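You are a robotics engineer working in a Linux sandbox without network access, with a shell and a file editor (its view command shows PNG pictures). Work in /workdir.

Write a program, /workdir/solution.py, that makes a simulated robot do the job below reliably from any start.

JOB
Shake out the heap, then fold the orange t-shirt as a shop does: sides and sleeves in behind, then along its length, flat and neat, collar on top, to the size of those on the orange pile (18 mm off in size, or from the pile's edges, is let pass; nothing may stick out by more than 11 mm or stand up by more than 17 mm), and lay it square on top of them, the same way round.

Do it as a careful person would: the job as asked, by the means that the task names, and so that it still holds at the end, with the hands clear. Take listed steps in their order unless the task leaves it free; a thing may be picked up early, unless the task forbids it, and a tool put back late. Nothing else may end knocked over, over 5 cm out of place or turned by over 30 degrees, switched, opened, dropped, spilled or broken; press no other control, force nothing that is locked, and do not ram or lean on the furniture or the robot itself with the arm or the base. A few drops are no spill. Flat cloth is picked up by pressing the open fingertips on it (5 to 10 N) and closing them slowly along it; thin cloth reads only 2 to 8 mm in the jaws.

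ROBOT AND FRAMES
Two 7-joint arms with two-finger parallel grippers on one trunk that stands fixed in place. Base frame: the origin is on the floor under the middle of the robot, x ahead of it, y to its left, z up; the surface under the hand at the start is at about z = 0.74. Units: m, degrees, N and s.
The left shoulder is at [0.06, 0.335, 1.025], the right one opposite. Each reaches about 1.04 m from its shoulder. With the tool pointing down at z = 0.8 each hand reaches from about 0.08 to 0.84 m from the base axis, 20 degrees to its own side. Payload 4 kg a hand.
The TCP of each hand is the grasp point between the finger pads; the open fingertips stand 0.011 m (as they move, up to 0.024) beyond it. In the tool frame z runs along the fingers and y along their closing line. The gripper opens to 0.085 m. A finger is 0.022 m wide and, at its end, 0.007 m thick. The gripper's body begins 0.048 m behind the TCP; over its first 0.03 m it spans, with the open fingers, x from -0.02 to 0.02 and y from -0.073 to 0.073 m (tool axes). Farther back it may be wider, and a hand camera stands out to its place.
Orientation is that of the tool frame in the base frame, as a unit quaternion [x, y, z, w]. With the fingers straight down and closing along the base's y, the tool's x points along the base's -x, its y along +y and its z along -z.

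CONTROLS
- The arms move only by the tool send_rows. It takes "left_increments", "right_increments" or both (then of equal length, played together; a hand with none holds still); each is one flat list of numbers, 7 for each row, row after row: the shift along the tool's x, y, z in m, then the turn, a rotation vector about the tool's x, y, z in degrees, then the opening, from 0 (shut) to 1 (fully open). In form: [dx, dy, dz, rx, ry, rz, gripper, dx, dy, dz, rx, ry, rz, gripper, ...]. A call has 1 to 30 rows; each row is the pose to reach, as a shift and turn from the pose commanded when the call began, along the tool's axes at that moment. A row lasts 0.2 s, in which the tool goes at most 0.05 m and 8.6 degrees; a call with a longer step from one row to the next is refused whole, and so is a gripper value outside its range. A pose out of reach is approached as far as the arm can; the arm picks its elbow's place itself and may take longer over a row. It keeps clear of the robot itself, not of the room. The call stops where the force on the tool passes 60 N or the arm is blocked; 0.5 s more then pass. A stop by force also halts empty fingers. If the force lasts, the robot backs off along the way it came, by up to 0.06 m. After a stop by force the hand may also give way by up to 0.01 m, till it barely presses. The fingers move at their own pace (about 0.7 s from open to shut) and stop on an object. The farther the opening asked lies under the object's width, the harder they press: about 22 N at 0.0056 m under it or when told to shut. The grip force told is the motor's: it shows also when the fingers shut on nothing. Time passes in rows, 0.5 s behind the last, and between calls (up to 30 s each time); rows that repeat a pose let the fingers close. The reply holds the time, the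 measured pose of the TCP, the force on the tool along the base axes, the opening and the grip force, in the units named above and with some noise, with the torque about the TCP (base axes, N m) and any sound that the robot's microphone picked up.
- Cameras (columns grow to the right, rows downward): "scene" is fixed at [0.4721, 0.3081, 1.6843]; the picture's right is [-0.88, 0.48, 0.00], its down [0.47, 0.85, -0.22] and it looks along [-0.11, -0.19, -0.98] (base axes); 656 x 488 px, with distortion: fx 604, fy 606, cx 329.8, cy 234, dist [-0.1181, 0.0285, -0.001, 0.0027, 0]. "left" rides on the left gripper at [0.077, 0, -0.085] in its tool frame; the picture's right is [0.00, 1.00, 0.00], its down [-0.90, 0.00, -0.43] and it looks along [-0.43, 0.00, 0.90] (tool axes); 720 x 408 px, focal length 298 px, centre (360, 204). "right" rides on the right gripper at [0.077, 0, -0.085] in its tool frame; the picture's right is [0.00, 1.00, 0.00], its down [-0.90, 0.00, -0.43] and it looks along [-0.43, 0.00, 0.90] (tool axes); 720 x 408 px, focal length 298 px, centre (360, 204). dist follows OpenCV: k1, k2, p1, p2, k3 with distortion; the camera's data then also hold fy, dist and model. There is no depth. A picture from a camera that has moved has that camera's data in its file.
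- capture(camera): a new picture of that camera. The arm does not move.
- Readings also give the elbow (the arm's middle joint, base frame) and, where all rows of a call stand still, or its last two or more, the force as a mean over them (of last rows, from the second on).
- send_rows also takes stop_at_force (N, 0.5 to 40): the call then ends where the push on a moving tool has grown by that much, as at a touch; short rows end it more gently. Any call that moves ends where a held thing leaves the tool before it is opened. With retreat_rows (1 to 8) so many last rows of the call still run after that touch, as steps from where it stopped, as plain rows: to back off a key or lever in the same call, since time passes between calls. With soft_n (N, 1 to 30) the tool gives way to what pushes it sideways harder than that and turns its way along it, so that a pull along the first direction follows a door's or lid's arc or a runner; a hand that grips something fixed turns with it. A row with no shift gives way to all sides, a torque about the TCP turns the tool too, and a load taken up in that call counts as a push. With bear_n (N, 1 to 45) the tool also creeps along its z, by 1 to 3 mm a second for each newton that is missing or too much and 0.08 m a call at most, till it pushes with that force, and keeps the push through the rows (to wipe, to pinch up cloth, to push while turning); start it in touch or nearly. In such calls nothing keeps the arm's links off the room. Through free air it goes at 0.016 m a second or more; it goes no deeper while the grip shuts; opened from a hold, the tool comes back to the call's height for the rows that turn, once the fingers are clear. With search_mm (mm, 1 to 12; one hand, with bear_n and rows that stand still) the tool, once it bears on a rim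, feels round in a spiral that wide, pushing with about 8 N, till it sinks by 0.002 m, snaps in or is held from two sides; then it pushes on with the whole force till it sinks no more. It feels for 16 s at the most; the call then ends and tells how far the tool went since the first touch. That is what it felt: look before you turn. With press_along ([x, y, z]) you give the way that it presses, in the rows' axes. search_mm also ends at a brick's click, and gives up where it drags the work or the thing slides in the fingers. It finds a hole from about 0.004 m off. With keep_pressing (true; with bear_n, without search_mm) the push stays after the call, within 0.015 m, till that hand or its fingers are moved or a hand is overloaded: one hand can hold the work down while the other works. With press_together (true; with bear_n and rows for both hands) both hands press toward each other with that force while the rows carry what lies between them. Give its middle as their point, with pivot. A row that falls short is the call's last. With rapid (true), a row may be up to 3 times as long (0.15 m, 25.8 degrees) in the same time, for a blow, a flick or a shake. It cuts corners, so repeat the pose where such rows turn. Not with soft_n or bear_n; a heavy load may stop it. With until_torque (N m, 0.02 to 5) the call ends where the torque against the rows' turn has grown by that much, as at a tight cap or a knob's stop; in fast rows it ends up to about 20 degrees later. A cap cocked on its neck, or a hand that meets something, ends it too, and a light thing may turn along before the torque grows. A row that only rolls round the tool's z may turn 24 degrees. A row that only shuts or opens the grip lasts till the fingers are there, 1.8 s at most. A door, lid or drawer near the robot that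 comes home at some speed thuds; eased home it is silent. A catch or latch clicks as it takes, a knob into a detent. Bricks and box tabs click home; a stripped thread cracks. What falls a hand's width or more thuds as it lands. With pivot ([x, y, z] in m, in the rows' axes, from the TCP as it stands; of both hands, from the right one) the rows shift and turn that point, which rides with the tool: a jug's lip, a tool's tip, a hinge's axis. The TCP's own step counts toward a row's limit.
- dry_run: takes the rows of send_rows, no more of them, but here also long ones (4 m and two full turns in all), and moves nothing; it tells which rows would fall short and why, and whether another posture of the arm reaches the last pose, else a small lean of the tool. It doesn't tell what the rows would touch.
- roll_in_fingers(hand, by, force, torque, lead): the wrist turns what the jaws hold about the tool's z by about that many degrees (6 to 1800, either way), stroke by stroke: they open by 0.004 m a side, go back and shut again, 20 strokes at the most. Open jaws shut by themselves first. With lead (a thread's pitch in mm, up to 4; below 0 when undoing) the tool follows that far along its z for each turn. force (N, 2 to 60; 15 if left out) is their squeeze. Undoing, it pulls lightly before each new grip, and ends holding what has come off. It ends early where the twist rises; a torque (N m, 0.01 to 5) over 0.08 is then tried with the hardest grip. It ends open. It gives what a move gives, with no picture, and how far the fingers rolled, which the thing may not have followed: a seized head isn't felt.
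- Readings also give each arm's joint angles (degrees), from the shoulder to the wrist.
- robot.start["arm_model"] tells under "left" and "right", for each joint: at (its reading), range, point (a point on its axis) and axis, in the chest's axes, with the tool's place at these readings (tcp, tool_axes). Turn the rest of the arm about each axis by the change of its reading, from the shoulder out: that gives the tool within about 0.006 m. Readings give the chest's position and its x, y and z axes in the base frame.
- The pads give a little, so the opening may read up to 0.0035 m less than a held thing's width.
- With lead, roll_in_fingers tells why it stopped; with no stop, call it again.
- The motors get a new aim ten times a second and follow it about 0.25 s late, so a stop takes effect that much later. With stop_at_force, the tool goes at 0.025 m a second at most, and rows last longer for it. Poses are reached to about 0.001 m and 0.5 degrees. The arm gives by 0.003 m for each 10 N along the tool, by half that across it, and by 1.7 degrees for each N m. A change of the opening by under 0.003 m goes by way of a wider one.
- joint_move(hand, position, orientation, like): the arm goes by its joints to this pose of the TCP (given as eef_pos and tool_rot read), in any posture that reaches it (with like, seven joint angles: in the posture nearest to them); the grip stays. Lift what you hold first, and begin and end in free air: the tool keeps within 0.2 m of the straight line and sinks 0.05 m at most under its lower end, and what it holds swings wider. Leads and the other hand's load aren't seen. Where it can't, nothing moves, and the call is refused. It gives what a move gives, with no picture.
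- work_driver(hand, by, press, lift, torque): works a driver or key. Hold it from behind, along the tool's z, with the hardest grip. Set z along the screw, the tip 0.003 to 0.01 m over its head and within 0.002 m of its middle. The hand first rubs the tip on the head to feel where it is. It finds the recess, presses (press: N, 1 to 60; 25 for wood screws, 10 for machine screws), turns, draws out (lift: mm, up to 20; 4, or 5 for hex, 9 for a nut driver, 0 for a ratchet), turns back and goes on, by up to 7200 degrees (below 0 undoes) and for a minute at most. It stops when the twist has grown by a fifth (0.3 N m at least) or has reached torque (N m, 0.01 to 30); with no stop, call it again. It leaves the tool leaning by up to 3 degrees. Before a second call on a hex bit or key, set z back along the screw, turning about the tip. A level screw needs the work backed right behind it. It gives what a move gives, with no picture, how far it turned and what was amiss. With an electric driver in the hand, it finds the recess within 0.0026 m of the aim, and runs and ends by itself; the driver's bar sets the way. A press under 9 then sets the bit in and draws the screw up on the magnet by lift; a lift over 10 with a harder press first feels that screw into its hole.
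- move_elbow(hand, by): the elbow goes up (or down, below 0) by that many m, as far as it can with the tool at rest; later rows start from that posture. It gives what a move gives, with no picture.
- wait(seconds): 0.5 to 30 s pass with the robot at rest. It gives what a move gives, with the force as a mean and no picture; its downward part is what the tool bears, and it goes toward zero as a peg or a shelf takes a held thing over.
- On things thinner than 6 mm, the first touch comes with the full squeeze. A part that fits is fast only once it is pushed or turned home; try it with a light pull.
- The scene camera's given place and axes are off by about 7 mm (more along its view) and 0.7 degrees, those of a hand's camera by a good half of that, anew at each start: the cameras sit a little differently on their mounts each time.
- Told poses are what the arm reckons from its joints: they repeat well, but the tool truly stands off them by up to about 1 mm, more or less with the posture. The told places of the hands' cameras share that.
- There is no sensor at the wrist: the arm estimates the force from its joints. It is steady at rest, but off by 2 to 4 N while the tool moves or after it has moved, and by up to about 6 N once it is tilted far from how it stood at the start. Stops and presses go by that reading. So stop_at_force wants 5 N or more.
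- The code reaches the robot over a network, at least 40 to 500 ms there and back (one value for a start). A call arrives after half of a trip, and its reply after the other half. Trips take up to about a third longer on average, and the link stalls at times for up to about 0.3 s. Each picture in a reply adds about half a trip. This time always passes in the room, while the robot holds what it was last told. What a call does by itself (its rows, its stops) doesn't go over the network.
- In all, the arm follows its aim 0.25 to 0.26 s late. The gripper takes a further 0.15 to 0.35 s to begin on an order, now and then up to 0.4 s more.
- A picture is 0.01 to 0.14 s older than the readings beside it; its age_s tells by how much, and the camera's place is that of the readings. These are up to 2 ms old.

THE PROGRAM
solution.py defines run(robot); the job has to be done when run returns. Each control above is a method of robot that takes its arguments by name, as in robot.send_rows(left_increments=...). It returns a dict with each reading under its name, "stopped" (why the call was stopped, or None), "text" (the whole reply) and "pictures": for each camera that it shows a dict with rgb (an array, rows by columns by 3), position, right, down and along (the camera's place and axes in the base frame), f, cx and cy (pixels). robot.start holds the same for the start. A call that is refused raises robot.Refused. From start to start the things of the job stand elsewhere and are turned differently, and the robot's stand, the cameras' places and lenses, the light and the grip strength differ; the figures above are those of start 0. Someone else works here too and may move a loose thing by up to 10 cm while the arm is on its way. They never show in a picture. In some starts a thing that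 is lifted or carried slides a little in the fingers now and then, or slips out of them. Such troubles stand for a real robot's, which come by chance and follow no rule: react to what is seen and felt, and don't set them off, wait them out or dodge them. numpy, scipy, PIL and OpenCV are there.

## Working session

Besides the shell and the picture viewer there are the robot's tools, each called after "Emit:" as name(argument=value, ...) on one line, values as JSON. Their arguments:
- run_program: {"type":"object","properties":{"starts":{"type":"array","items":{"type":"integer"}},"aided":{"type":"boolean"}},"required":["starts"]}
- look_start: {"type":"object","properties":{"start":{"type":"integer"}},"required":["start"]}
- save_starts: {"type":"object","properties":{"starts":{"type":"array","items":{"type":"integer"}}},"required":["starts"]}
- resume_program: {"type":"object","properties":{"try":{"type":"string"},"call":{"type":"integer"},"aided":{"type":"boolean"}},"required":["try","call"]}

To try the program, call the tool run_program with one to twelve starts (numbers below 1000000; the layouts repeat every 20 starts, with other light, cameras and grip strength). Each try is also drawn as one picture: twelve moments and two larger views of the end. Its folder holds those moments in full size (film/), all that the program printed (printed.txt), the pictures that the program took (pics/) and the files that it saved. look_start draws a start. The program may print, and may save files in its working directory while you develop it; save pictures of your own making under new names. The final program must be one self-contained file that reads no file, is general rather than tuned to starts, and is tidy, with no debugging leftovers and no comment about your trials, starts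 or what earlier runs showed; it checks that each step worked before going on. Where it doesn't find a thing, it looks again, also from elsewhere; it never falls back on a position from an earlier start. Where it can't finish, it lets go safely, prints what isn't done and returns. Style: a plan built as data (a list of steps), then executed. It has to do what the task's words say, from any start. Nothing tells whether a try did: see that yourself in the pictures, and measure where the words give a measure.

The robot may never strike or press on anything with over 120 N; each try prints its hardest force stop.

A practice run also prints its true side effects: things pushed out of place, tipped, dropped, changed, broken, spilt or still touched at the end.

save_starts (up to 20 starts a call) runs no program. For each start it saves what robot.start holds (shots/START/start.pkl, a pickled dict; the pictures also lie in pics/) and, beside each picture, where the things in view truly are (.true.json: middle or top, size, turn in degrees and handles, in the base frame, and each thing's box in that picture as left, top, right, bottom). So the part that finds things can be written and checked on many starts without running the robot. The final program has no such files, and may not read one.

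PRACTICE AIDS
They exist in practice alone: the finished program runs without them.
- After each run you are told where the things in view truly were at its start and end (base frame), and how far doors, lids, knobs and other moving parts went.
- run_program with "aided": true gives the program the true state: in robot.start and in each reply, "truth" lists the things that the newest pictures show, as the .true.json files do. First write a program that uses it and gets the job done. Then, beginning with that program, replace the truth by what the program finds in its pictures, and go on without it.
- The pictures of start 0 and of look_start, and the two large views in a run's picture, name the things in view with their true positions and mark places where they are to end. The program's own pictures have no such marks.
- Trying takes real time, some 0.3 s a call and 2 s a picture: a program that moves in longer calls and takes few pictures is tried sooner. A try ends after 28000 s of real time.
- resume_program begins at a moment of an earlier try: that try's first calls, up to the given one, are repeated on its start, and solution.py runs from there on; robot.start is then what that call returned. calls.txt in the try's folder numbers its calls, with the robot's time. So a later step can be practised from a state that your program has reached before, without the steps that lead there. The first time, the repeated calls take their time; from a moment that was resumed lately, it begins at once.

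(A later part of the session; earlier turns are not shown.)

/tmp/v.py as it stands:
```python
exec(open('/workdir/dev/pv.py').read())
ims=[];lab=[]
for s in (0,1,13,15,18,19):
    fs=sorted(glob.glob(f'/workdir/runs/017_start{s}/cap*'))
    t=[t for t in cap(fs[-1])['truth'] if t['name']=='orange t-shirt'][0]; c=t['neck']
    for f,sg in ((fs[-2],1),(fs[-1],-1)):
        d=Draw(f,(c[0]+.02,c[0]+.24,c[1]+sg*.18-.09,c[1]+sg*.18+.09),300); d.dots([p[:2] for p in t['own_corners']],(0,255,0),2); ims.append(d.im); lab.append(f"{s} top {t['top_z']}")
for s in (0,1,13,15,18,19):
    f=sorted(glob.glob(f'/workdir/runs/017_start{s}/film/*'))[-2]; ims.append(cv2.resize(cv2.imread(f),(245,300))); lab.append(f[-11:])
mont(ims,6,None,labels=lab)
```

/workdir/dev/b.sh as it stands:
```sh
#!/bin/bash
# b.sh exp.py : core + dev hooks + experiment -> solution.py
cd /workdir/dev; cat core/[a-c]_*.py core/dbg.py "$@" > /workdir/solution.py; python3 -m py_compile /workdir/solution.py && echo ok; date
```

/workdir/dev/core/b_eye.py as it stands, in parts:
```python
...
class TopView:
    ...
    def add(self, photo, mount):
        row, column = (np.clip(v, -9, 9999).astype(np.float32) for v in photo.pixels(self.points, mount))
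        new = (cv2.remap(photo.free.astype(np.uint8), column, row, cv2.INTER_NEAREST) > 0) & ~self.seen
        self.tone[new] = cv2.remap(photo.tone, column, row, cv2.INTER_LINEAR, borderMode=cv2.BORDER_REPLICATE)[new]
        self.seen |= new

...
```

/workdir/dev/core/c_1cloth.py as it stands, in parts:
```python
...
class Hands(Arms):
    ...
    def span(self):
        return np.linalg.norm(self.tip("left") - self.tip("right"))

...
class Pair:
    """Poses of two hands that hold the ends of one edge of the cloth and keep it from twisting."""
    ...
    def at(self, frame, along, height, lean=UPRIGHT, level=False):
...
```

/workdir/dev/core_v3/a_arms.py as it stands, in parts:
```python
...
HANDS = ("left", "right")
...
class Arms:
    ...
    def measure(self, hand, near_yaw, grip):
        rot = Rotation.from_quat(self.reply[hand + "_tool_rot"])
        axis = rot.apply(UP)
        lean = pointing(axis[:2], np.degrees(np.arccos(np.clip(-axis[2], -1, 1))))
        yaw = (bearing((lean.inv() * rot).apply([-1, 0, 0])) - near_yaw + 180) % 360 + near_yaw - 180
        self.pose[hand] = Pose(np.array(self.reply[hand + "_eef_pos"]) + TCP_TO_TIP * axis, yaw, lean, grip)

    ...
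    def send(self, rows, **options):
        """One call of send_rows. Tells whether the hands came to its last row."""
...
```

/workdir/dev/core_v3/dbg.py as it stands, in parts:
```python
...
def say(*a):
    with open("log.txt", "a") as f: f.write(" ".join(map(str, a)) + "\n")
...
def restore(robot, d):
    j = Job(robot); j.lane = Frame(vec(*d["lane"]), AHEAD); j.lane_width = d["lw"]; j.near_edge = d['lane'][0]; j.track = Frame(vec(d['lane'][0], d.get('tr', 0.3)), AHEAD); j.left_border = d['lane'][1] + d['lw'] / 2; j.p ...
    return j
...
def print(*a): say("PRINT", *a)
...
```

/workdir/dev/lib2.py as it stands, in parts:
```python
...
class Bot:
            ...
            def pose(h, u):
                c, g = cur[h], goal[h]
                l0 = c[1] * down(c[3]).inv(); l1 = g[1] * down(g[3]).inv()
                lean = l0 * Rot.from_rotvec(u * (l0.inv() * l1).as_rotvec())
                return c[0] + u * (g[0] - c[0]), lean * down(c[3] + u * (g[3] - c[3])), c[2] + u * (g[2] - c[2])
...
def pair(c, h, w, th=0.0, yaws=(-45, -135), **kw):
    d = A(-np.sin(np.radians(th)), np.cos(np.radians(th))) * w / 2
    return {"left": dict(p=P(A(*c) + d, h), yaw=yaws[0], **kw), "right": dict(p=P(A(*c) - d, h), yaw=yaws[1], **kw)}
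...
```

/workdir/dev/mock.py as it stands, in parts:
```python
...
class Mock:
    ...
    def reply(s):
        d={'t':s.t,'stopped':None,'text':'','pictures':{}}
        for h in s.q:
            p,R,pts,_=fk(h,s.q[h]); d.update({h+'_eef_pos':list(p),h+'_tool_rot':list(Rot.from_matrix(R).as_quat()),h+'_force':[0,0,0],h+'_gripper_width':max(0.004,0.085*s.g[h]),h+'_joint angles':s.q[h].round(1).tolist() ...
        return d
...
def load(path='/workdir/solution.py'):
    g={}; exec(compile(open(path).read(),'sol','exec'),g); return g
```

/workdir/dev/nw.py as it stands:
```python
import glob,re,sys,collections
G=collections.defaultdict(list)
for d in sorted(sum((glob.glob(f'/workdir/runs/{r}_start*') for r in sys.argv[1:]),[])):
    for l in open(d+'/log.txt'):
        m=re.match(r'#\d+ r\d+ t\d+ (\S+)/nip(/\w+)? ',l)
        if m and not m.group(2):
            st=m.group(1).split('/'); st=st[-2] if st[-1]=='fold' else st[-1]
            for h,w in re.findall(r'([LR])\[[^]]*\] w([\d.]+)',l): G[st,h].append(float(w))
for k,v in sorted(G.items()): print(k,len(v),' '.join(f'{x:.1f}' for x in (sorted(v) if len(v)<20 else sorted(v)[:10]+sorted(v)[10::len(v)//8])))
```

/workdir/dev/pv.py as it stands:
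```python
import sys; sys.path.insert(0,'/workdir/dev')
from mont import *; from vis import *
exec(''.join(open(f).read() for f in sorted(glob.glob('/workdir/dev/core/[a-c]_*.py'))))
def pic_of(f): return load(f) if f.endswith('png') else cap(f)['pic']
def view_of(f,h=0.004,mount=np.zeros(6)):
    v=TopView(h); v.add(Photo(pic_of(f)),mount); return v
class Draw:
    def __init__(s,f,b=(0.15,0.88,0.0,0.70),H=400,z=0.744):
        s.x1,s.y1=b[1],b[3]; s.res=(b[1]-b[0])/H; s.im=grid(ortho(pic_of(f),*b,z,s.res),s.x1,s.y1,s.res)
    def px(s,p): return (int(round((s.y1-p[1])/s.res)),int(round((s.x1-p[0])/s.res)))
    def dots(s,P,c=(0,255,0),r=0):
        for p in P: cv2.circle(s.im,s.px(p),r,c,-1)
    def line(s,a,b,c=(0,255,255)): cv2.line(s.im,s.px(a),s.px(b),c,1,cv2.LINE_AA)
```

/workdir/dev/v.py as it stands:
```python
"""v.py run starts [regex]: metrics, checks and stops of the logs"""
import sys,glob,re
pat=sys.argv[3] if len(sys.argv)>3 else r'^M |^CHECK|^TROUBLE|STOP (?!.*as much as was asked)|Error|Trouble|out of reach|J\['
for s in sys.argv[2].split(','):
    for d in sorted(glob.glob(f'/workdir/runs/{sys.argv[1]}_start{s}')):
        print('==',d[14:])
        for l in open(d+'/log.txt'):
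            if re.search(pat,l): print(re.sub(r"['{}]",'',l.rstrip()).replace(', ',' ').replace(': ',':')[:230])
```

```bash
cd /workdir/dev && python3 v.py 052 '*' '^M (slide_left|slide_aslant|fold_left|slide_straight)' | sed 's/ let:[0-9]*//; s/M //' | cut -c1-150; python3 nw.py 052 | grep -v "hang\|spread\|shake"| cut -c1-150
```

```text
== 052_start40
slide_aslant o:[878 402] b:38.2 L:483 1:[107 106 106 107 107 108] -1:[168 170 174 245 166 253] hem:[0 0 -2]
fold_left o:[880 403] b:38.1 L:489 1:[106 105 106 107 108 109] -1:[102 106 105 103 103 107] hem:[-9 0 -1]
slide_straight o:[790 220] b:0.6 L:490 1:[108 105 105 106 107 108] -1:[104 105 101 100 101 106] hem:[-9 0 -1]
== 052_start42
slide_left o:[774 394] b:0.0 L:474 1:[170 172 172 217 167 234] -1:[172 172 172 191 154 206] hem:[0 0 2]
slide_aslant o:[876 401] b:37.8 L:476 1:[102 106 105 108 107 109] -1:[174 174 174 206 165 219] hem:[1 0 -3]
fold_left o:[876 404] b:38.3 L:480 1:[100 105 105 107 105 108] -1:[103 105 105 103 101 106] hem:[-2 0 -2]
slide_straight o:[784 211] b:0.0 L:480 1:[103 105 105 109 109 109] -1:[101 105 103 97 96 105] hem:[-6 0 -2]
== 052_start43
slide_left o:[780 430] b:0.2 L:482 1:[172 174 175 250 165 263] -1:[170 174 177 217 171 229] hem:[-2 2 4]
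slide_aslant o:[876 400] b:38.7 L:482 1:[109 108 108 108 112 113] -1:[170 173 175 260 173 273] hem:[-1 0 -1]
fold_left o:[874 406] b:39.9 L:484 1:[114 112 108 105 108 114] -1:[111 111 109 110 110 112] hem:[-6 1 2]
slide_straight o:[784 243] b:1.0 L:486 1:[111 111 107 102 104 113] -1:[109 109 107 109 111 112] hem:[-10 1 3]
== 052_start44
slide_left o:[769 393] b:-1.1 L:476 1:[170 170 174 259 160 268] -1:[167 169 172 201 163 212] hem:[-3 1 0]
slide_aslant o:[878 396] b:37.6 L:474 1:[104 106 105 107 105 107] -1:[174 176 179 263 178 275] hem:[-1 0 -6]
fold_left o:[881 398] b:37.8 L:480 1:[99 103 104 105 103 106] -1:[102 103 102 101 101 105] hem:[-2 2 -4]
slide_straight o:[786 198] b:0.1 L:482 1:[100 102 104 106 106 106] -1:[100 104 100 98 97 104] hem:[-2 2 -2]
== 052_start45
slide_left o:[782 393] b:1.5 L:484 1:[172 176 174 239 163 247] -1:[174 175 176 195 173 210] hem:[0 0 2]
slide_aslant o:[875 461] b:39.5 L:485 1:[104 105 104 102 102 106] -1:[171 175 176 207 178 222] hem:[0 -1 -1]
fold_left o:[872 468] b:40.7 L:489 1:[106 108 105 101 98 108] -1:[105 108 106 104 103 108] hem:[-5 0 1]
slide_straight o:[786 205] b:-0.0 L:492 1:[107 105 103 101 101 107] -1:[101 105 105 103 101 105] hem:[-6 0 2]
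== 052_start46
slide_aslant o:[877 400] b:39.0 L:479 1:[105 107 104 101 104 107] -1:[177 176 176 257 174 272] hem:[0 1 -3]
fold_left o:[877 405] b:39.7 L:482 1:[107 108 105 101 102 109] -1:[108 108 106 107 107 109] hem:[-6 1 -1]
slide_straight o:[788 192] b:0.4 L:483 1:[108 108 105 100 101 108] -1:[104 105 103 104 107 107] hem:[-11 2 -1]
== 052_start47
slide_left o:[774 398] b:1.4 L:485 1:[172 173 176 251 170 264] -1:[171 175 176 196 171 215] hem:[-1 0 2]
slide_aslant o:[877 401] b:38.3 L:483 1:[105 106 105 102 103 108] -1:[174 176 175 205 178 218] hem:[3 0 -3]
fold_left o:[873 406] b:39.4 L:487 1:[108 109 106 101 101 110] -1:[106 110 108 105 105 110] hem:[-6 0 -2]
slide_straight o:[784 216] b:0.7 L:489 1:[110 108 105 102 103 110] -1:[108 110 106 102 103 110] hem:[-13 0 1]
== 052_start48
slide_left o:[777 414] b:-1.3 L:483 1:[171 175 174 248 167 267] -1:[175 175 174 195 170 205] hem:[-3 -1 4]
slide_aslant o:[877 437] b:38.1 L:484 1:[104 105 104 104 101 105] -1:[172 174 176 263 173 272] hem:[-3 0 -1]
fold_left o:[876 440] b:39.1 L:486 1:[106 105 104 102 97 107] -1:[103 106 103 103 103 106] hem:[-7 0 2]
slide_straight o:[782 221] b:0.3 L:488 1:[103 105 104 102 99 105] -1:[103 105 102 101 101 106] hem:[-8 0 -1]
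== 052_start49
slide_left o:[771 374] b:-1.8 L:481 1:[173 172 174 250 171 266] -1:[171 174 176 213 181 213] hem:[-1 0 2]
slide_aslant o:[877 400] b:39.2 L:483 1:[106 107 106 108 109 111] -1:[176 176 174 253 188 267] hem:[2 0 -7]
fold_left o:[879 402] b:40.0 L:484 1:[104 104 103 104 102 105] -1:[104 104 103 101 98 105] hem:[1 0 -4]
slide_straight o:[783 184] b:-0.7 L:482 1:[107 104 103 104 103 107] -1:[104 104 101 100 97 105] hem:[-2 1 -2]
== 052_start52
slide_left o:[776 423] b:0.3 L:480 1:[169 174 175 248 169 263] -1:[172 172 177 219 174 224] hem:[0 -2 1]
slide_aslant o:[877 399] b:38.4 L:483 1:[103 106 105 106 110 112] -1:[174 176 177 262 185 276] hem:[2 0 -5]
fold_left o:[877 403] b:39.4 L:485 1:[102 104 103 102 103 104] -1:[100 104 103 104 108 109] hem:[-1 1 -2]
slide_straight o:[784 251] b:0.0 L:486 1:[103 105 103 101 103 105] -1:[101 103 101 102 107 107] hem:[0 0 -2]
== 052_start53
slide_left o:[814 393] b:-1.3 L:483 1:[175 170 172 250 162 263] -1:[171 170 172 205 171 227] hem:[0 0 4]
slide_aslant o:[878 465] b:38.4 L:482 1:[109 109 108 107 103 110] -1:[171 175 181 278 177 284] hem:[-1 0 2]
fold_left o:[876 469] b:39.4 L:484 1:[113 111 108 105 99 113] -1:[113 110 108 108 105 113] hem:[-11 0 6]
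slide_straight o:[800 221] b:0.9 L:489 1:[111 109 107 101 97 111] -1:[113 109 107 108 109 113] hem:[-11 0 7]
== 052_start55
slide_left o:[778 386] b:0.5 L:484 1:[170 175 176 206 172 223] -1:[174 175 176 209 166 225] hem:[-3 0 -1]
slide_aslant o:[878 399] b:37.9 L:483 1:[102 108 106 103 98 108] -1:[176 177 181 265 172 273] hem:[-3 1 -4]
fold_left o:[879 399] b:38.0 L:486 1:[100 107 105 101 97 107] -1:[104 106 105 103 105 106] hem:[-9 1 -3]
slide_straight o:[784 206] b:0.0 L:484 1:[102 106 106 101 97 106] -1:[106 106 104 101 102 106] hem:[-10 0 -2]
```

```bash
cd /workdir/dev && sed -n 100,117p /workdir/runs/052_start55/log.txt | cut -c1-420; sed -n 96,106p /workdir/runs/052_start55/calls.txt | cut -c1-250; for s in 40 48 49; do grep "turn_face_down/spread/lay_t\|lay_toward_robot/ease" /workdir/runs/052_start$s/log.txt | cut -c1-170 | tail -5; echo; done; python3 - <<'E'
import pickle,glob
c=pickle.load(open(sorted(glob.glob('/workdir/runs/052_start55/cap*'))[0],'rb'))
for f in glob.glob('/workdir/runs/052_start55/cap*'):
    for x in pickle.load(open(f,'rb'))['truth'] or []:
        if 'centre' in x and x['centre'][2]>0.9: print(x); break
E
ls /workdir/runs/052_start55/film
```

```text
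#88 r1144 t184 turn_face_down/nip/pinch L[0.386, 0.459, 0.768] w4.0 F7 R[0.404, 0.095, 0.766] w2.9 F7 
#89 r1211 t191 succeeds/do/turn_face_down L[0.298, 0.208, 0.841] w3.5 F2 R[0.656, 0.209, 0.838] w2.9 F4 
#90 r1231 t193 succeeds/do/turn_face_down L[0.299, 0.12, 0.774] w3.5 F2 R[0.658, 0.149, 0.774] w2.9 F4 
#91 r1253 t196 do/turn_face_down/release L[0.269, 0.131, 0.864] w38.4 F1 R[0.629, 0.159, 0.862] w38.1 F3 
#92 r1257 t200 turn_face_down/look/find_shirt L[0.528, 0.343, 1.198] w85.1 F1 R[0.471, -0.259, 1.014] w38.4 F1 
#93 cap 19 left turn_face_down/look/find_shirt open 0.68 top 0.792
#94 r1262 t203 turn_face_down/look/find_shirt L[0.538, 0.177, 1.204] w85.1 F1 R[0.468, -0.26, 1.012] w38.4 F1 
#95 cap 20 left turn_face_down/look/find_shirt open 0.68 top 0.792
#96 r1280 t211 nip/pinch/come_down L[0.655, 0.131, 0.773] w38.7 F1 R[0.274, 0.124, 0.775] w38.4 F4 
#97 r1304 t214 spread/nip/pinch L[0.639, 0.136, 0.768] w3.5 F7 R[0.289, 0.137, 0.768] w4.5 F9 
#98 r1353 t218 turn_face_down/spread/lay_toward_robot L[0.577, 0.509, 1.26] w3.5 F2 R[0.573, 0.152, 1.256] w3.5 F6 
#99 r1374 t221 spread/lay_toward_robot/pull_taut L[0.577, 0.543, 1.261] w3.5 F4 R[0.571, 0.119, 1.257] w3.5 F7 STOP stopped in row 9 (right hand): the force on the tool changed by as much as was asked; the commanded pose now l
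#100 r1380 t222 turn_face_down/spread/lay_toward_robot L[0.575, 0.538, 1.26] w3.5 F3 R[0.574, 0.124, 1.257] w3.5 F6 
#101 r1394 t224 spread/lay_toward_robot/shake L[0.575, 0.538, 1.259] w3.5 F5 R[0.574, 0.124, 1.257] w3.5 F8 
#102 r1406 t226 turn_face_down/spread/lay_toward_robot L[0.703, 0.535, 1.227] w3.5 F4 R[0.704, 0.124, 1.222] w3.5 F6 STOP stopped in row 5 (left hand): the force on the tool passed its limit at 60 N (the readings are from after the 
#103 r1419 t227 turn_face_down/spread/lay_toward_robot L[0.731, 0.54, 1.214] w3.5 F23 R[0.737, 0.124, 1.213] w3.5 F7 STOP stopped in row 4 (left hand): the force on the tool passed its limit at 60 N (the readings are from after the 
#104 r1462 t231 turn_face_down/spread/lay_toward_robot L[0.282, 0.563, 0.803] w3.5 F7 R[0.3, 0.136, 0.776] w3.5 F4 
PRINT turn_face_down: a move fell short (out of reach).
96 210.7 s send_rows
97 213.5 s send_rows
98 218.3 s send_rows
99 220.9 s send_rows
100 221.8 s send_rows
101 223.8 s send_rows
102 225.5 s send_rows
103 226.8 s send_rows
104 231.2 s send_rows
105 235.1 s send_rows
106 236.3 s move_elbow
#30 r467 t62 spread/lay_toward_robot/ease R[0.604, 0.136, 1.252] w2.4 F3 E[0.21, -0.15, 1.38] 
#92 r1405 t210 turn_face_down/spread/lay_toward_robot L[0.609, 0.544, 1.256] w3.6 F1 R[0.607, 0.147, 1.249] w3.6 F2 
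#93 r1417 t212 spread/lay_toward_robot/ease L[0.609, 0.544, 1.257] w3.6 F1 E[0.23, 0.43, 1.4] 
#95 r1448 t215 turn_face_down/spread/lay_toward_robot L[0.605, 0.57, 1.258] w3.6 F2 R[0.604, 0.119, 1.256] w3.6 F4 
#97 r1512 t222 turn_face_down/spread/lay_toward_robot L[0.332, 0.571, 0.776] w3.6 F1 R[0.334, 0.129, 0.775] w3.6 F2 

#71 r1001 t140 spread/lay_toward_robot/ease R[0.561, 0.126, 1.256] w3.6 F3 E[0.19, -0.16, 1.39] 
#138 r1759 t290 turn_face_down/spread/lay_toward_robot L[0.566, 0.549, 1.257] w4.4 F1 R[0.561, 0.157, 1.255] w3.6 F2 
#139 r1767 t291 spread/lay_toward_robot/ease L[0.566, 0.549, 1.257] w4.4 F2 E[0.21, 0.44, 1.4] 
#141 r1798 t295 turn_face_down/spread/lay_toward_robot L[0.565, 0.601, 1.261] w4.8 F1 R[0.562, 0.103, 1.258] w3.6 F2 
#143 r1853 t302 turn_face_down/spread/lay_toward_robot L[0.293, 0.604, 0.773] w4.4 F2 R[0.294, 0.11, 0.772] w3.6 F3 

#83 r1153 t170 spread/lay_toward_robot/ease R[0.56, 0.168, 1.254] w3.5 F3 E[0.18, -0.14, 1.38] 
#130 r1696 t286 turn_face_down/spread/lay_toward_robot L[0.566, 0.51, 1.26] w4.5 F1 R[0.564, 0.121, 1.256] w3.5 F1 
#131 r1705 t287 spread/lay_toward_robot/ease L[0.566, 0.51, 1.261] w4.5 F2 E[0.22, 0.43, 1.4] 
#133 r1734 t291 turn_face_down/spread/lay_toward_robot L[0.565, 0.536, 1.262] w4.5 F2 R[0.564, 0.098, 1.259] w3.5 F2 
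#135 r1791 t298 turn_face_down/spread/lay_toward_robot L[0.292, 0.538, 0.775] w4.5 F2 R[0.292, 0.109, 0.774] w3.5 F3 

00_0s.png
01_24s.png
02_55s.png
03_97s.png
04_125s.png
05_158s.png
06_203s.png
07_252s.png
08_320s.png
09_450s.png
10_561s.png
11_668s.png
```

```bash
cd /workdir/dev && sed -n 28,84p mock.py | cut -c1-260; ls /workdir/runs/052_start55/pics | head -3;  ls /workdir/runs/052_start55/pics | wc -l; python3 - <<'E'
import pickle,glob
for k in ('020','021'):
    c=pickle.load(open(glob.glob(f'/workdir/runs/052_start55/cap_{k}*')[0],'rb')); print(c['state']['t'],c['state']['left_joint angles'],c['state']['left_elbow'])
E
```

```text
class Refused(Exception): pass
class Mock:
    Refused=Refused
    def __init__(s,n=0,truth=None,q=None):
        s.start=pickle.load(open(f'/workdir/shots/{n}/start.pkl','rb')); s.q=q or {h:np.array(s.start[h+'_joint angles']) for h in('left','right')}
        s.g={h:1.0 for h in s.q}; s.t=0; s.n=0; s.truth=truth; s.start['truth']=truth; s.warn=[]; s.quiet=False; s.start.update(s.reply())
    def reply(s):
        d={'t':s.t,'stopped':None,'text':'','pictures':{}}
        for h in s.q:
            p,R,pts,_=fk(h,s.q[h]); d.update({h+'_eef_pos':list(p),h+'_tool_rot':list(Rot.from_matrix(R).as_quat()),h+'_force':[0,0,0],h+'_gripper_width':max(0.004,0.085*s.g[h]),h+'_joint angles':s.q[h].round(1).tolist(),h+'_elbow':pts[3].round(3).tolist()})
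        return d
    def capture(s,camera): return {'pictures':{camera:s.start['pictures'].get(camera) if s.start['pictures'] else None},'truth':s.truth}
    def joint_move(s,hand,position,orientation,like):
        s.q[hand]=like
        for _ in range(5): s.q[hand],e=step(hand,s.q[hand],np.array(position),Rot.from_quat(orientation).as_matrix())
        return s.reply()
    def move_elbow(s,hand,by):
        q=np.array(s.q[hand],float); p,R,pts,_=fk(hand,q); goal=pts[3][2]+by
        for _ in range(150):
            a,Q,pts,ax=fk(hand,q); J=np.r_[np.cross(ax,a-pts).T,ax.T]; n=np.linalg.svd(J)[2][-1]
            dz=np.cross(ax[:3],pts[3]-pts[:3])[:,2]@n[:3]
            if abs(dz)<0.004 or pts[3][2]>=goal: break
            q,_=step(hand,q+np.sign(dz)*n*1.5,p,R)
        s.q[hand]=q; s.t+=1.5; s.elb=getattr(s,'elb',0)+1
        return s.reply()
    def wait(s,seconds): return s.reply()
    def send_rows(s,left_increments=None,right_increments=None,rapid=False,**kw):
        s.n+=1; rows={h:np.reshape(r,(-1,7)) for h,r in(('left',left_increments),('right',right_increments)) if r is not None}
        base={h:fk(h,s.q[h])[:2] for h in rows}; n=len(next(iter(rows.values()))); assert n<=30; w={}
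        for h,r in rows.items():
            r0=np.r_[np.zeros((1,7)),r]; k=3 if rapid else 1
            assert np.linalg.norm(np.diff(r0[:,:3],axis=0),axis=1).max()<=0.05*k,'step'
            RR=Rot.from_rotvec(r0[:,3:6],degrees=True); assert np.degrees((RR[:-1].inv()*RR[1:]).magnitude()).max()<=8.6*k,'turn'
        for i in range(n):
            for h,r in rows.items():
                p0,R0=base[h]; s.q[h],e=step(h,s.q[h],p0+R0@r[i,:3],R0@Rot.from_rotvec(r[i,3:6],degrees=True).as_matrix()); s.g[h]=r[i,6]; q=s.q[h]
                pts=fk(h,q)[2]
                for name,bad,v in(('err',e>2e-3,e),('j2',q[1]<0,q[1]),('j4',not 15<q[3]<144,q[3]),('j6',abs(q[5])>113,q[5]),('j7',abs(q[6])>171,q[6]),('j5',abs(q[4])>160,q[4]),('j3',abs(q[2])>70,q[2]),('wall',pts[3:,1].min()<-0.385,pts[3:,1].min())):
                    if bad: w[h+' '+name]=(i,round(float(v),3))
                for nm,a,b,rad in caps(h,q)[2:5]:
                    if min(a[2],b[2])-rad<0.745: w[h+' table '+nm]=(i,round(float(min(a[2],b[2])-rad),3))
            cl,cr=caps('left',s.q['left']),caps('right',s.q['right'])
            d=min((segd(a[1],a[2],b[1],b[2])-a[3]-b[3],a[0],b[0]) for a in cl for b in cr)
            if d[0]<0.042 and d[0]<w.get('arms',(0,1))[1]: w['arms']=(i,round(float(d[0]),3),d[1],d[2])
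        s.t+=0.2*n+0.7
        if w:
            s.warn.append(w)
            if not s.quiet:
                import traceback; fr=[f for f in traceback.extract_stack() if f.filename=='sol' and f.name not in('call','send','move')][::-1]
                seen=s.__dict__.setdefault('seen',{}); w={k:v[1:] for k,v in w.items() if k not in seen or (k=='arms' and v[1]<seen[k][0]-0.005 or k=='arms' and s.n-seen['n']>3)}; seen.update(w)
                if 'arms' in w: seen['n']=s.n
                if w: print('call',s.n,'/'.join(f.name for f in fr[:3]),w)
        return s.reply()
def load(path='/workdir/solution.py'):
    g={}; exec(compile(open(path).read(),'sol','exec'),g); return g
000_left.json
000_left.png
000_right.json
118
202.7 [25.6, 25.2, -1.4, 46.5, 15.1, 104.4, -114.0] [0.2241, 0.2579, 1.405]
252.5 [35.5, 15.3, -30.3, 86.6, 21.0, 74.8, -69.0] [0.152, 0.2722, 1.4309]
```

```bash
cd /workdir/dev && cat > m11.py <<'E'
"""m11.py run_start first last: replays a run's captures on the mock and prints the joints"""
import sys,os,glob; sys.path.insert(0,'/workdir/dev'); os.chdir('/workdir/tmp')
from mock import *
g=load(); m=Mock(int(sys.argv[1].split('start')[-1])%20); m.quiet=True
caps_=iter(sorted(glob.glob('/workdir/runs/'+sys.argv[1]+'/cap*left*.pkl'))); n=[0]
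class End(BaseException): pass
def capture(camera):
    f=next(caps_,None); n[0]+=1
    if f is None or n[0]>int(sys.argv[3]): raise End()
    c=pickle.load(open(f,'rb')); m.q={h:np.array(c['state'][h+'_joint angles']) for h in m.q}
    return {'pictures':{camera:c['pic']},'truth':None}
m.capture=capture
for name in 'send_rows','move_elbow':
    def f(_f=getattr(m,name),name=name,**k):
        r=_f(**k)
        if n[0]>=int(sys.argv[2]): print(name[:4],*(f"{h[0]} {np.round(r[h+'_eef_pos'],2)} {np.round(m.q[h]).astype(int)} E{np.round(r[h+'_elbow'],2)}" for h in m.q))
        return r
    setattr(m,name,f)
try: g['run'](m)
except End: pass
E
python3 m11.py 052_start55 20 20 | cut -c1-200
```

```text
send l [0.65 0.13 0.78] [  2  64 -40  62  39  66  64] E[0.44 0.32 1.21] r [0.27 0.12 0.77] [ 42  44 -12 110 -45  23 -70] E[ 0.28 -0.14  1.33]
send l [0.64 0.14 0.78] [  1  62 -40  68  39  63  62] E[0.43 0.33 1.22] r [0.29 0.13 0.77] [ 43  45 -10 106 -44  26 -71] E[ 0.28 -0.13  1.32]
send l [0.58 0.51 1.26] [-30  28 -29  34  18 103  27] E[0.22 0.43 1.4 ] r [0.57 0.15 1.26] [ 45  30   6  39  -5  72 -13] E[ 0.22 -0.18  1.39]
move l [0.58 0.51 1.26] [-21  26  -4  35   2 103  33] E[0.23 0.4  1.4 ] r [0.57 0.15 1.26] [ 45  30   6  39  -5  72 -13] E[ 0.22 -0.18  1.39]
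send l [0.57 0.57 1.26] [-27  25  -4  38   2  96  38] E[0.22 0.41 1.41] r [0.57 0.09 1.26] [42 29  6 39 -4 79 -9] E[ 0.22 -0.2   1.39]
send l [0.58 0.56 1.26] [-26  26  -4  37   2  98  38] E[0.22 0.42 1.4 ] r [0.57 0.1  1.26] [ 42  29   6  38  -4  79 -10] E[ 0.22 -0.2   1.39]
send l [0.58 0.56 1.26] [-26  26  -4  37   2  98  38] E[0.22 0.42 1.4 ] r [0.57 0.1  1.26] [ 42  29   6  38  -4  79 -10] E[ 0.22 -0.2   1.39]
send l [0.3  0.57 0.77] [-47  33  -3 127   5  20  54] E[0.21 0.5  1.38] r [0.3  0.11 0.77] [ 64  45   5  95  -5  40 -28] E[ 0.2  -0.07  1.32]
send l [0.31 0.6  0.86] [-51  23  -5 117   3  40  58] E[0.16 0.46 1.41] r [0.32 0.08 0.86] [ 61  35   6  95  -4  51 -26] E[ 0.18 -0.12  1.37]
send l [0.53 0.34 1.2 ] [  7  21  -1  54  15 104 -95] E[0.21 0.32 1.42] r [ 0.47 -0.26  1.01] [17 16  9 94 -3 70 43] E[ 0.18 -0.3   1.43]
```

```bash
cd /workdir/dev && grep STATE /workdir/runs/052_start55/log.txt | tail -1; cat > x16.py <<'E'
def main(robot):
    j = restore(robot, dict(tr=0.3, lane=[0.215, 0.331], lw=0.56, pile=[0.394, -0.072], pa=[0.98, 0.19], ps=[0.232, 0.211], mount=[0] * 6)); h = j.hands
    for k in HANDS: h.measure(k, -180, 0.0)
    def tell(tag): say(tag, *(f"{k} {np.round(h.reply[k+'_eef_pos'],3).tolist()} yaw {h.pose[k].yaw:.0f} lean {np.degrees(h.pose[k].lean.magnitude()):.0f} J{h.reply[k+'_joint angles']} E{np.round(h.reply[k+'_elbow'],2).tolist()} F{h.reply[k+'_force']}" for k in HANDS))
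    tell("start"); pair = Pair(h, h.span())
    rows = h.rows([pair.at(j.lane, 0.53, 0.46), pair.at(j.lane, 0.53, 0.42)], 0.02, 8)
    for r in rows:
        h.send([r]); tell("row")
        if h.reply["stopped"] or np.linalg.norm(h.reply["left_force"]) > 15: say(h.reply["text"][:600]); break
    robot.capture(camera="scene"); robot.capture(camera="left"); robot.capture(camera="right")
E
sh b.sh x16.py
```

```text
STATE {'tr': 0.295, 'lane': [0.222, 0.34], 'lw': 0.588, 'pile': [0.3944, -0.0723], 'pa': [0.9874, 0.158], 'ps': [0.232, 0.2109], 'mount': [-0.00098, 0.00565, -0.00695, 0.00399, -0.00715, -0.00781]}
ok
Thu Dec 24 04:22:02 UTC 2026
```

Emit:
resume_program(try="052_start55", call=101, aided=true)

```text
start 55: the program ran to its end; ended at 232 s after 11 calls; force stops 0; side effects: club tee is still touched; picture: runs/053_start55/film.png
truly, at the start (base frame, m): orange t-shirt middle [0.436, 0.308, 0.776], its own corners (two of the hem, then the upper outer ends) [[0.509, 0.304, 0.743], [0.424, 0.287, 0.76], [0.42, 0.409, 0.741], [0.49, 0.231, 0.741]], the middle of its top edge [0.343, 0.356, 0.742], 17% lying open; folded orange t-shirt middle [0.394, -0.072, 0.771], turned -79.0 degrees; folded orange t-shirt middle [0.405, -0.059, 0.75], turned -82.0 degrees
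truly, at the end (base frame, m): orange t-shirt middle [0.723, 0.341, 1.069], its own corners (two of the hem, then the upper outer ends) [[0.675, 0.49, 0.814], [0.695, 0.169, 0.836], [0.742, 0.127, 1.212], [0.759, 0.506, 1.194]], the middle of its top edge [0.772, 0.364, 1.213], 17% lying open
```

```bash
cd /workdir/dev; grep -v "^#" /workdir/runs/053_start55/log.txt | sed 's/, /,/g' | cut -c1-330; python3 - <<'E'
import pickle,glob,cv2,numpy as np
ims=[cv2.resize(pickle.load(open(f,'rb'))['pic']['rgb'][...,::-1],None,fx=s,fy=s) for f,s in zip(sorted(glob.glob('/workdir/runs/053_start55/cap*')),(408/488,.7,.7))]
H=max(i.shape[0] for i in ims); cv2.imwrite('/workdir/tmp/a.jpg',np.hstack([np.pad(i,((0,H-i.shape[0]),(0,0),(0,0))) for i in ims]))
E
```

```text
start left [0.575,0.538,1.259] yaw -193 lean 19 J[-33.2,26.4,-28.1,37.8,16.8,98.8,28.1] E[0.21,0.44,1.4] F[0.2,-4.9,-0.9] right [0.574,0.124,1.257] yaw -150 lean 36 J[42.7,30.8,3.8,36.2,-2.7,77.4,-10.3] E[0.22,-0.19,1.39] F[-5.6,3.1,4.4]
row left [0.593,0.536,1.255] yaw -193 lean 21 J[-31.9,27.6,-27.8,37.1,17.3,97.0,27.5] E[0.22,0.44,1.4] F[-1.0,-4.0,-0.1] right [0.592,0.122,1.254] yaw -150 lean 37 J[41.7,31.5,3.8,36.6,-2.7,75.0,-9.4] E[0.23,-0.19,1.38] F[-5.2,1.8,1.8]
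row left [0.61,0.537,1.251] yaw -193 lean 23 J[-31.6,28.0,-27.7,38.1,17.2,93.7,26.6] E[0.22,0.44,1.4] F[-1.0,-3.9,0.3] right [0.608,0.122,1.248] yaw -150 lean 39 J[40.9,31.7,3.8,38.4,-2.7,71.3,-8.5] E[0.23,-0.19,1.38] F[-2.4,2.2,5.0]
row left [0.629,0.537,1.246] yaw -193 lean 24 J[-30.3,29.6,-27.4,37.0,17.7,92.0,26.2] E[0.23,0.44,1.39] F[-0.5,-4.3,1.4] right [0.626,0.122,1.242] yaw -150 lean 40 J[39.8,32.6,3.7,39.0,-2.8,68.4,-7.1] E[0.24,-0.19,1.38] F[-3.6,3.2,3.1]
row left [0.646,0.535,1.241] yaw -193 lean 25 J[-29.4,30.5,-27.1,36.9,18.0,89.6,25.7] E[0.24,0.44,1.39] F[0.0,-5.6,0.4] right [0.645,0.12,1.239] yaw -150 lean 42 J[39.0,33.7,3.8,38.6,-2.8,66.3,-6.6] E[0.24,-0.19,1.38] F[-5.3,1.7,4.9]
row left [0.662,0.535,1.237] yaw -193 lean 27 J[-28.8,31.5,-27.0,36.9,18.1,87.1,25.2] E[0.25,0.44,1.39] F[0.3,-4.3,0.8] right [0.661,0.121,1.233] yaw -150 lean 43 J[38.1,34.4,3.7,39.5,-2.9,63.1,-5.9] E[0.25,-0.19,1.37] F[-6.4,1.3,4.5]
row left [0.681,0.534,1.233] yaw -193 lean 29 J[-28.7,32.9,-29.7,36.6,20.9,84.8,23.9] E[0.25,0.44,1.38] F[-0.1,-3.1,0.7] right [0.678,0.119,1.23] yaw -150 lean 45 J[36.8,35.3,3.3,39.5,-3.4,60.7,-4.2] E[0.26,-0.19,1.37] F[-4.3,3.8,3.2]
row left [0.698,0.534,1.228] yaw -193 lean 30 J[-27.8,34.2,-29.2,36.0,21.3,82.7,23.4] E[0.26,0.44,1.37] F[1.2,-4.2,2.0] right [0.696,0.119,1.224] yaw -150 lean 46 J[36.6,36.8,3.8,38.7,-2.8,58.8,-4.3] E[0.27,-0.18,1.36] F[-5.7,3.7,5.1]
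row left [0.714,0.532,1.225] yaw -193 lean 33 J[-28.3,33.8,-29.5,39.2,21.1,77.0,22.4] E[0.26,0.44,1.38] F[-14.2,-6.0,6.7] right [0.713,0.118,1.22] yaw -150 lean 48 J[35.0,37.6,3.1,39.5,-3.7,55.3,-2.5] E[0.27,-0.19,1.36] F[-7.1,2.9,4.0]
t: 231.2
left_eef_pos: [0.7145,0.5325,1.2251]
left_tool_rot: [0.952,-0.11,0.262,-0.111]
left_force: [-14.2,-6.0,6.7]
left_wrist_torque: [0.18,-1.47,0.01]
left_gripper_width: 0.0035
left_grip_force: 30.4
left_joint angles: [-28.3,33.8,-29.5,39.2,21.1,77.0,22.4]
left_elbow: [0.261,0.4449,1.376]
right_eef_pos: [0.7134,0.1177,1.2197]
right_tool_rot: [0.883,0.238,0.379,-0.138]
right_force: [-7.1,2.9,4.0]
right_wrist_torque: [-0.23,-0.28,0.05]
right_gripper_width: 0.0035
right_grip_force: 30.8
right_joint angles: [35.0,37.6,3.1,39.5,-3.7,55.3,-2.5]
right_elbow: [0.274
```

View /workdir/tmp/a.jpg

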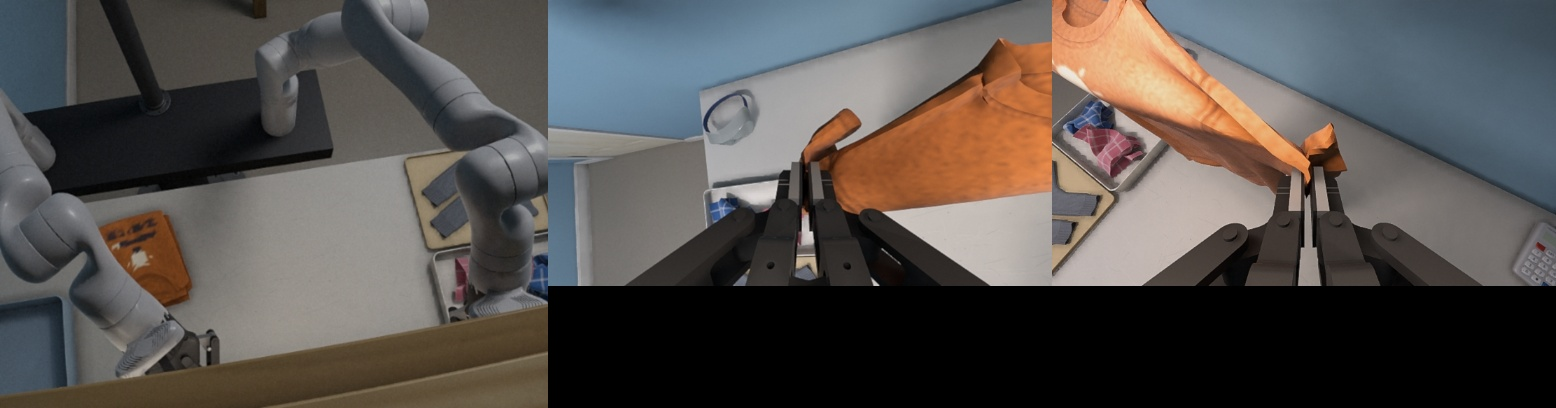

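```bash
cd /workdir/dev; python3 - <<'E'
import json,glob,pickle,collections,cv2,numpy as np
N=collections.defaultdict(list)
for f in glob.glob('/workdir/shots/*/pics/*.true.json'):
    J=json.load(open(f)); J=J if isinstance(J,list) else J.get('things',J)
    for x in J: N[x['name']].append((f.split('/')[3],x))
for f in glob.glob('/workdir/runs/05[0-3]*/cap*'):
    for x in pickle.load(open(f,'rb'))['truth'] or []:
        if x['name'] not in N or 'board' in x['name']: N[x['name']].append((f.split('/')[3],x))
print(list(N))
for n in N:
    if any(k in n for k in('board','shelf','lamp','cup')):
        seen=set()
        for s,x in N[n]:
            if s not in seen: seen.add(s); print(s,{k:v for k,v in x.items() if k!='box'})
ims=[cv2.resize(cv2.imread(f'/workdir/shots/{s}/pics/000_scene.png'),(300,223)) for s in range(20)]
for s,i in enumerate(ims): cv2.putText(i,str(s),(5,20),0,.7,(0,0,255),2)
cv2.imwrite('/workdir/tmp/a.jpg',np.vstack([np.hstack(ims[k:k+5]) for k in range(0,20,5)]))
E
```

```text
['orange t-shirt', 'folded orange t-shirt', 'pink wiping cloth', 'grey school sock', 'washing tray', 'sock tray', 'blue wiping cloth', 'shirt tub', 'grey work board', 'half pencil']
050_start6 {'name': 'grey work board', 'centre': [0.855, 0.255, 1.439], 'size': [0.66, 0.28, 0.039], 'yaw': -90.0, 'tilt': 0, 'foot_top_z': [1.42, 1.459]}
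051_start33 {'name': 'grey work board', 'centre': [0.905, 0.255, 1.439], 'size': [0.66, 0.28, 0.039], 'yaw': -90.0, 'tilt': 0, 'foot_top_z': [1.42, 1.459]}
```

View /workdir/tmp/a.jpg

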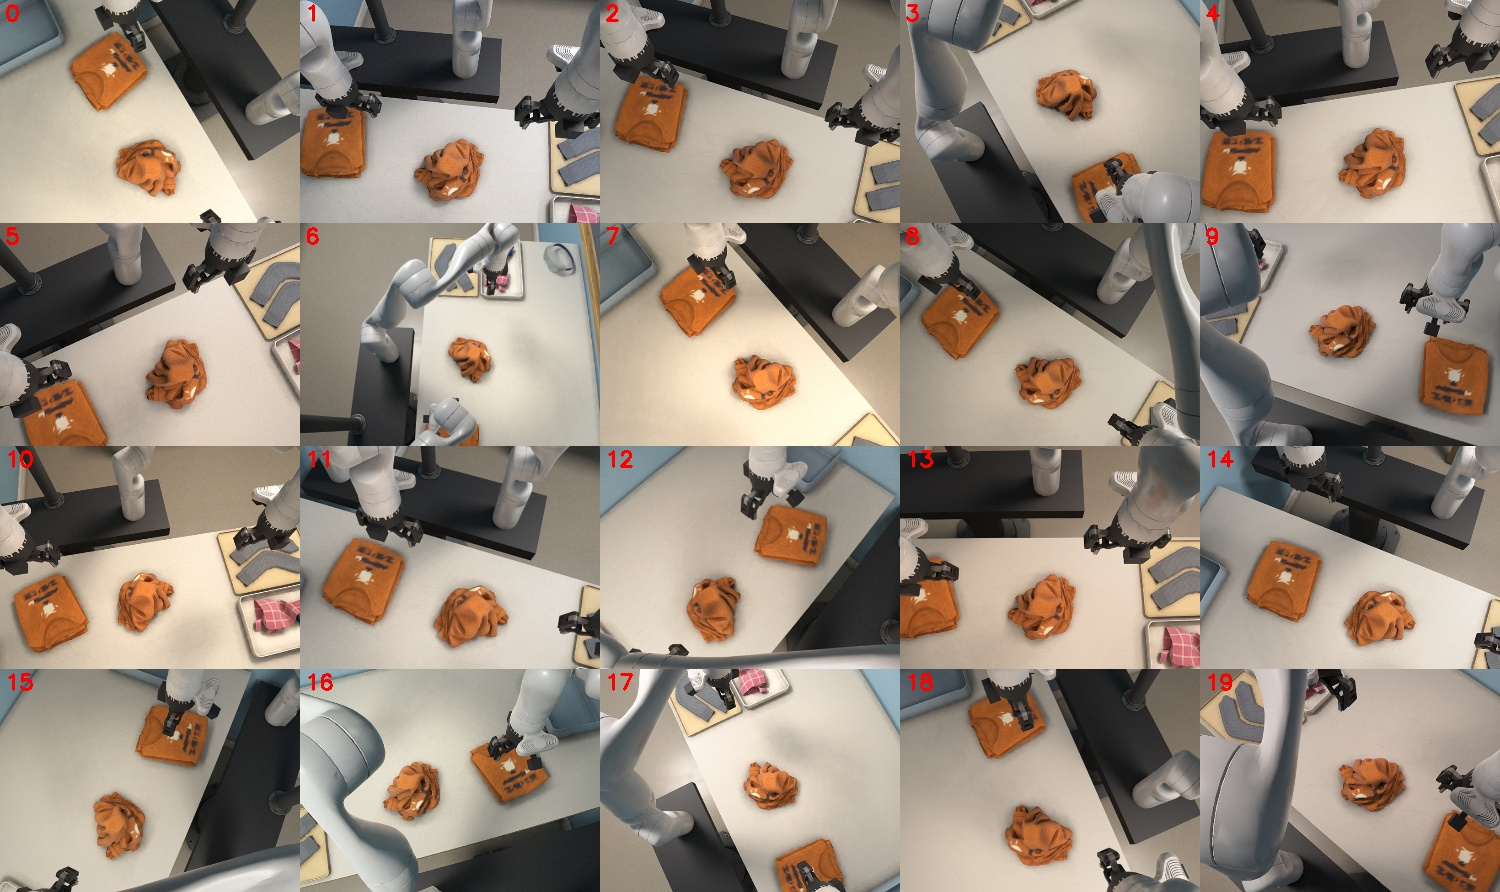

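```bash
cd /workdir/dev && python3 - <<'E'
import json,glob,pickle,cv2,numpy as np
p1=pickle.load(open(sorted(glob.glob('/workdir/runs/053_start55/cap*scene*'))[0],'rb'))['pic']; p2=pickle.load(open('/workdir/shots/6/start.pkl','rb'))['pictures']['scene']
out=[]
for p in p1,p2:
    print({k:np.round(v,3).tolist() for k,v in p.items() if k not in('rgb','model')})
    im=p['rgb'][...,::-1].copy(); A=np.array([p['right'],p['down'],p['along']]); K=np.array([[p['f'],0,p['cx']],[0,p.get('fy',p['f']),p['cy']],[0,0,1.]])
    for x,z,c in ((.68,1.42,(0,0,255)),(.70,1.42,(0,255,0)),(.72,1.42,(255,0,0))):
        P=np.array([[x,y,z] for y in np.arange(-.2,.9,.02)]); L=(P-p['position'])@A.T; L=L[(L[:,2]>.05)&(np.hypot(L[:,0],L[:,1])<.9*L[:,2])]
        if len(L):
            for u in cv2.projectPoints(L,np.zeros(3),np.zeros(3),K,np.array(p.get('dist',[0]*5),float))[0][:,0]: cv2.circle(im,tuple(int(v) for v in u),2,c,-1)
    out.append(im)
H=max(i.shape[0] for i in out); cv2.imwrite('/workdir/tmp/a.jpg',np.hstack([np.pad(i,((0,H-i.shape[0]),(0,0),(0,0))) for i in out]))
E
```

```text
{'position': [0.712, 0.203, 1.979], 'right': [0.166, 0.986, 0.0], 'down': [0.924, -0.155, -0.35], 'along': [-0.345, 0.058, -0.937], 'f': 604.0, 'cx': 329.8, 'cy': 234.0, 'fy': 606.0, 'dist': [-0.118, 0.028, -0.001, 0.003, 0.0], 'age_s': 0.108}
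{'position': [0.368, 0.03, 2.014], 'right': [1.0, 0.03, 0.0], 'down': [0.028, -0.948, -0.316], 'along': [-0.01, 0.315, -0.949], 'f': 604.0, 'cx': 329.8, 'cy': 234.0, 'fy': 606.0, 'dist': [-0.118, 0.028, -0.001, 0.003, 0.0], 'age_s': 0.075}
```

View /workdir/tmp/a.jpg

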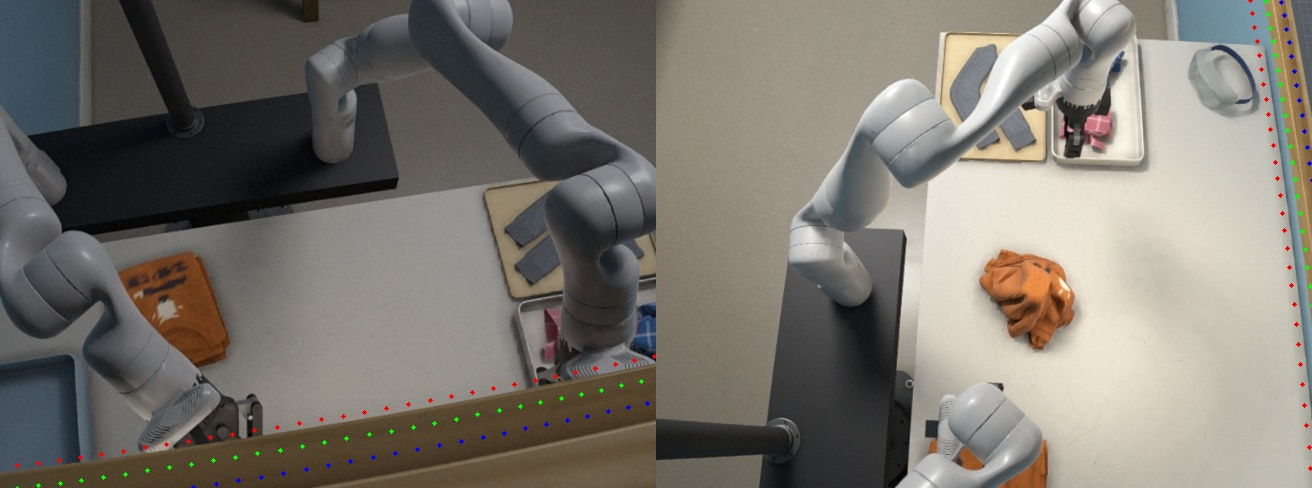

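```bash
cd /workdir/dev && sed -n 1,27p mock.py | cut -c1-330; sed -n 1,12p m2.py | cut -c1-300
```

```text
import pickle, numpy as np, sys
from scipy.spatial.transform import Rotation as Rot
S0=pickle.load(open('/workdir/shots/0/start.pkl','rb'))
def rodr(a,t):
    K=np.array([[0,-a[2],a[1]],[a[2],0,-a[0]],[-a[1],a[0],0]]); return np.eye(3)+np.sin(t)*K+(1-np.cos(t))*K@K
M={h:(np.array(S0['arm_model'][h]['point']),np.array([a/np.linalg.norm(a) for a in np.array(S0['arm_model'][h]['axis'])]),np.array(S0['arm_model'][h]['at']),np.array(S0['arm_model'][h]['tcp']),np.array(S0['arm_model'][h]['tool_axes']).T) for h in('left','right')}
C=np.array([0,0,1.025])
def fk(h,q):
    P,Ax,at,tcp,T=M[h]; R=np.eye(3); t=np.zeros(3); pts=[]; axes=[]
    for i in range(7):
        pts.append(R@P[i]+t+C); axes.append(R@Ax[i]); r=rodr(Ax[i],np.radians(q[i]-at[i])); t=R@(P[i]-r@P[i])+t; R=R@r
    return R@tcp+t+C, R@T, np.array(pts), np.array(axes)
def step(h,q,p,R):
    q=np.array(q,float)
    for _ in range(30):
        a,Q,pts,ax=fk(h,q); e=np.r_[p-a,Rot.from_matrix(R@Q.T).as_rotvec()*0.3]
        n=np.linalg.norm(e)
        if n<2e-4: break
        if n>0.02: e*=0.02/n
        J=np.r_[np.cross(ax,a-pts).T,ax.T*0.3]
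        q+=np.degrees(J.T@np.linalg.solve(J@J.T+1e-4*np.eye(6),e))
    return q,n
def segd(a,b,c,d):
    u=np.linspace(0,1,12)[:,None]; return np.linalg.norm((a+u*(b-a))[:,None]-(c+u*(d-c))[None],axis=2).min()
def caps(h,q):
    p,R,pts,_=fk(h,q); z=R[:,2]; x=R[:,0]
    return [('base',pts[0],pts[1],.05),('upper',pts[1],pts[3],.05),('fore',pts[3],pts[5],.045),('wrist',pts[5],p-.08*z,.045),('cam',p-.09*z+.08*x,p-.16*z+.06*x,.025),('fing',p-.08*z,p+.015*z,.02)]
"""kinematic check of the primitives on the arm mock, with made-up shirts"""
import sys,os; sys.path.insert(0,'/workdir/dev'); os.chdir('/workdir/tmp')
from mock import *
g=load(); globals().update({k:v for k,v in g.items() if not k.startswith("__") and k!="print"})
def patch(poly):
    m=np.zeros(GRID.shape[:2],np.uint8); cv2.fillPoly(m,[np.round((np.array(poly)-GRID[0,0])/CELL).astype(np.int32)[:,::-1]],1); v=TopView(0); v.seen[:]=True; return Patch(v,m>0)
def job(n,near,yc,pile):
    m=Mock(n); j=Job(m); j.lane=Frame(vec(near,yc),AHEAD); j.lane_width=0.56; j.pile=Frame(vec(*pile[:2]),heading(pile[2])); j.pile_size=vec(.234,.21)
    g['Photo']=lambda p:None
    return m,j
LAY=((1,.205,.35,(.37,-.07,3)),(14,.305,.31,(.543,-.087,6)),(5,.205,.37,(.414,-.054,27)),(3,.205,.35,(.393,-.039,-9)))
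if __name__=='__main__':
```

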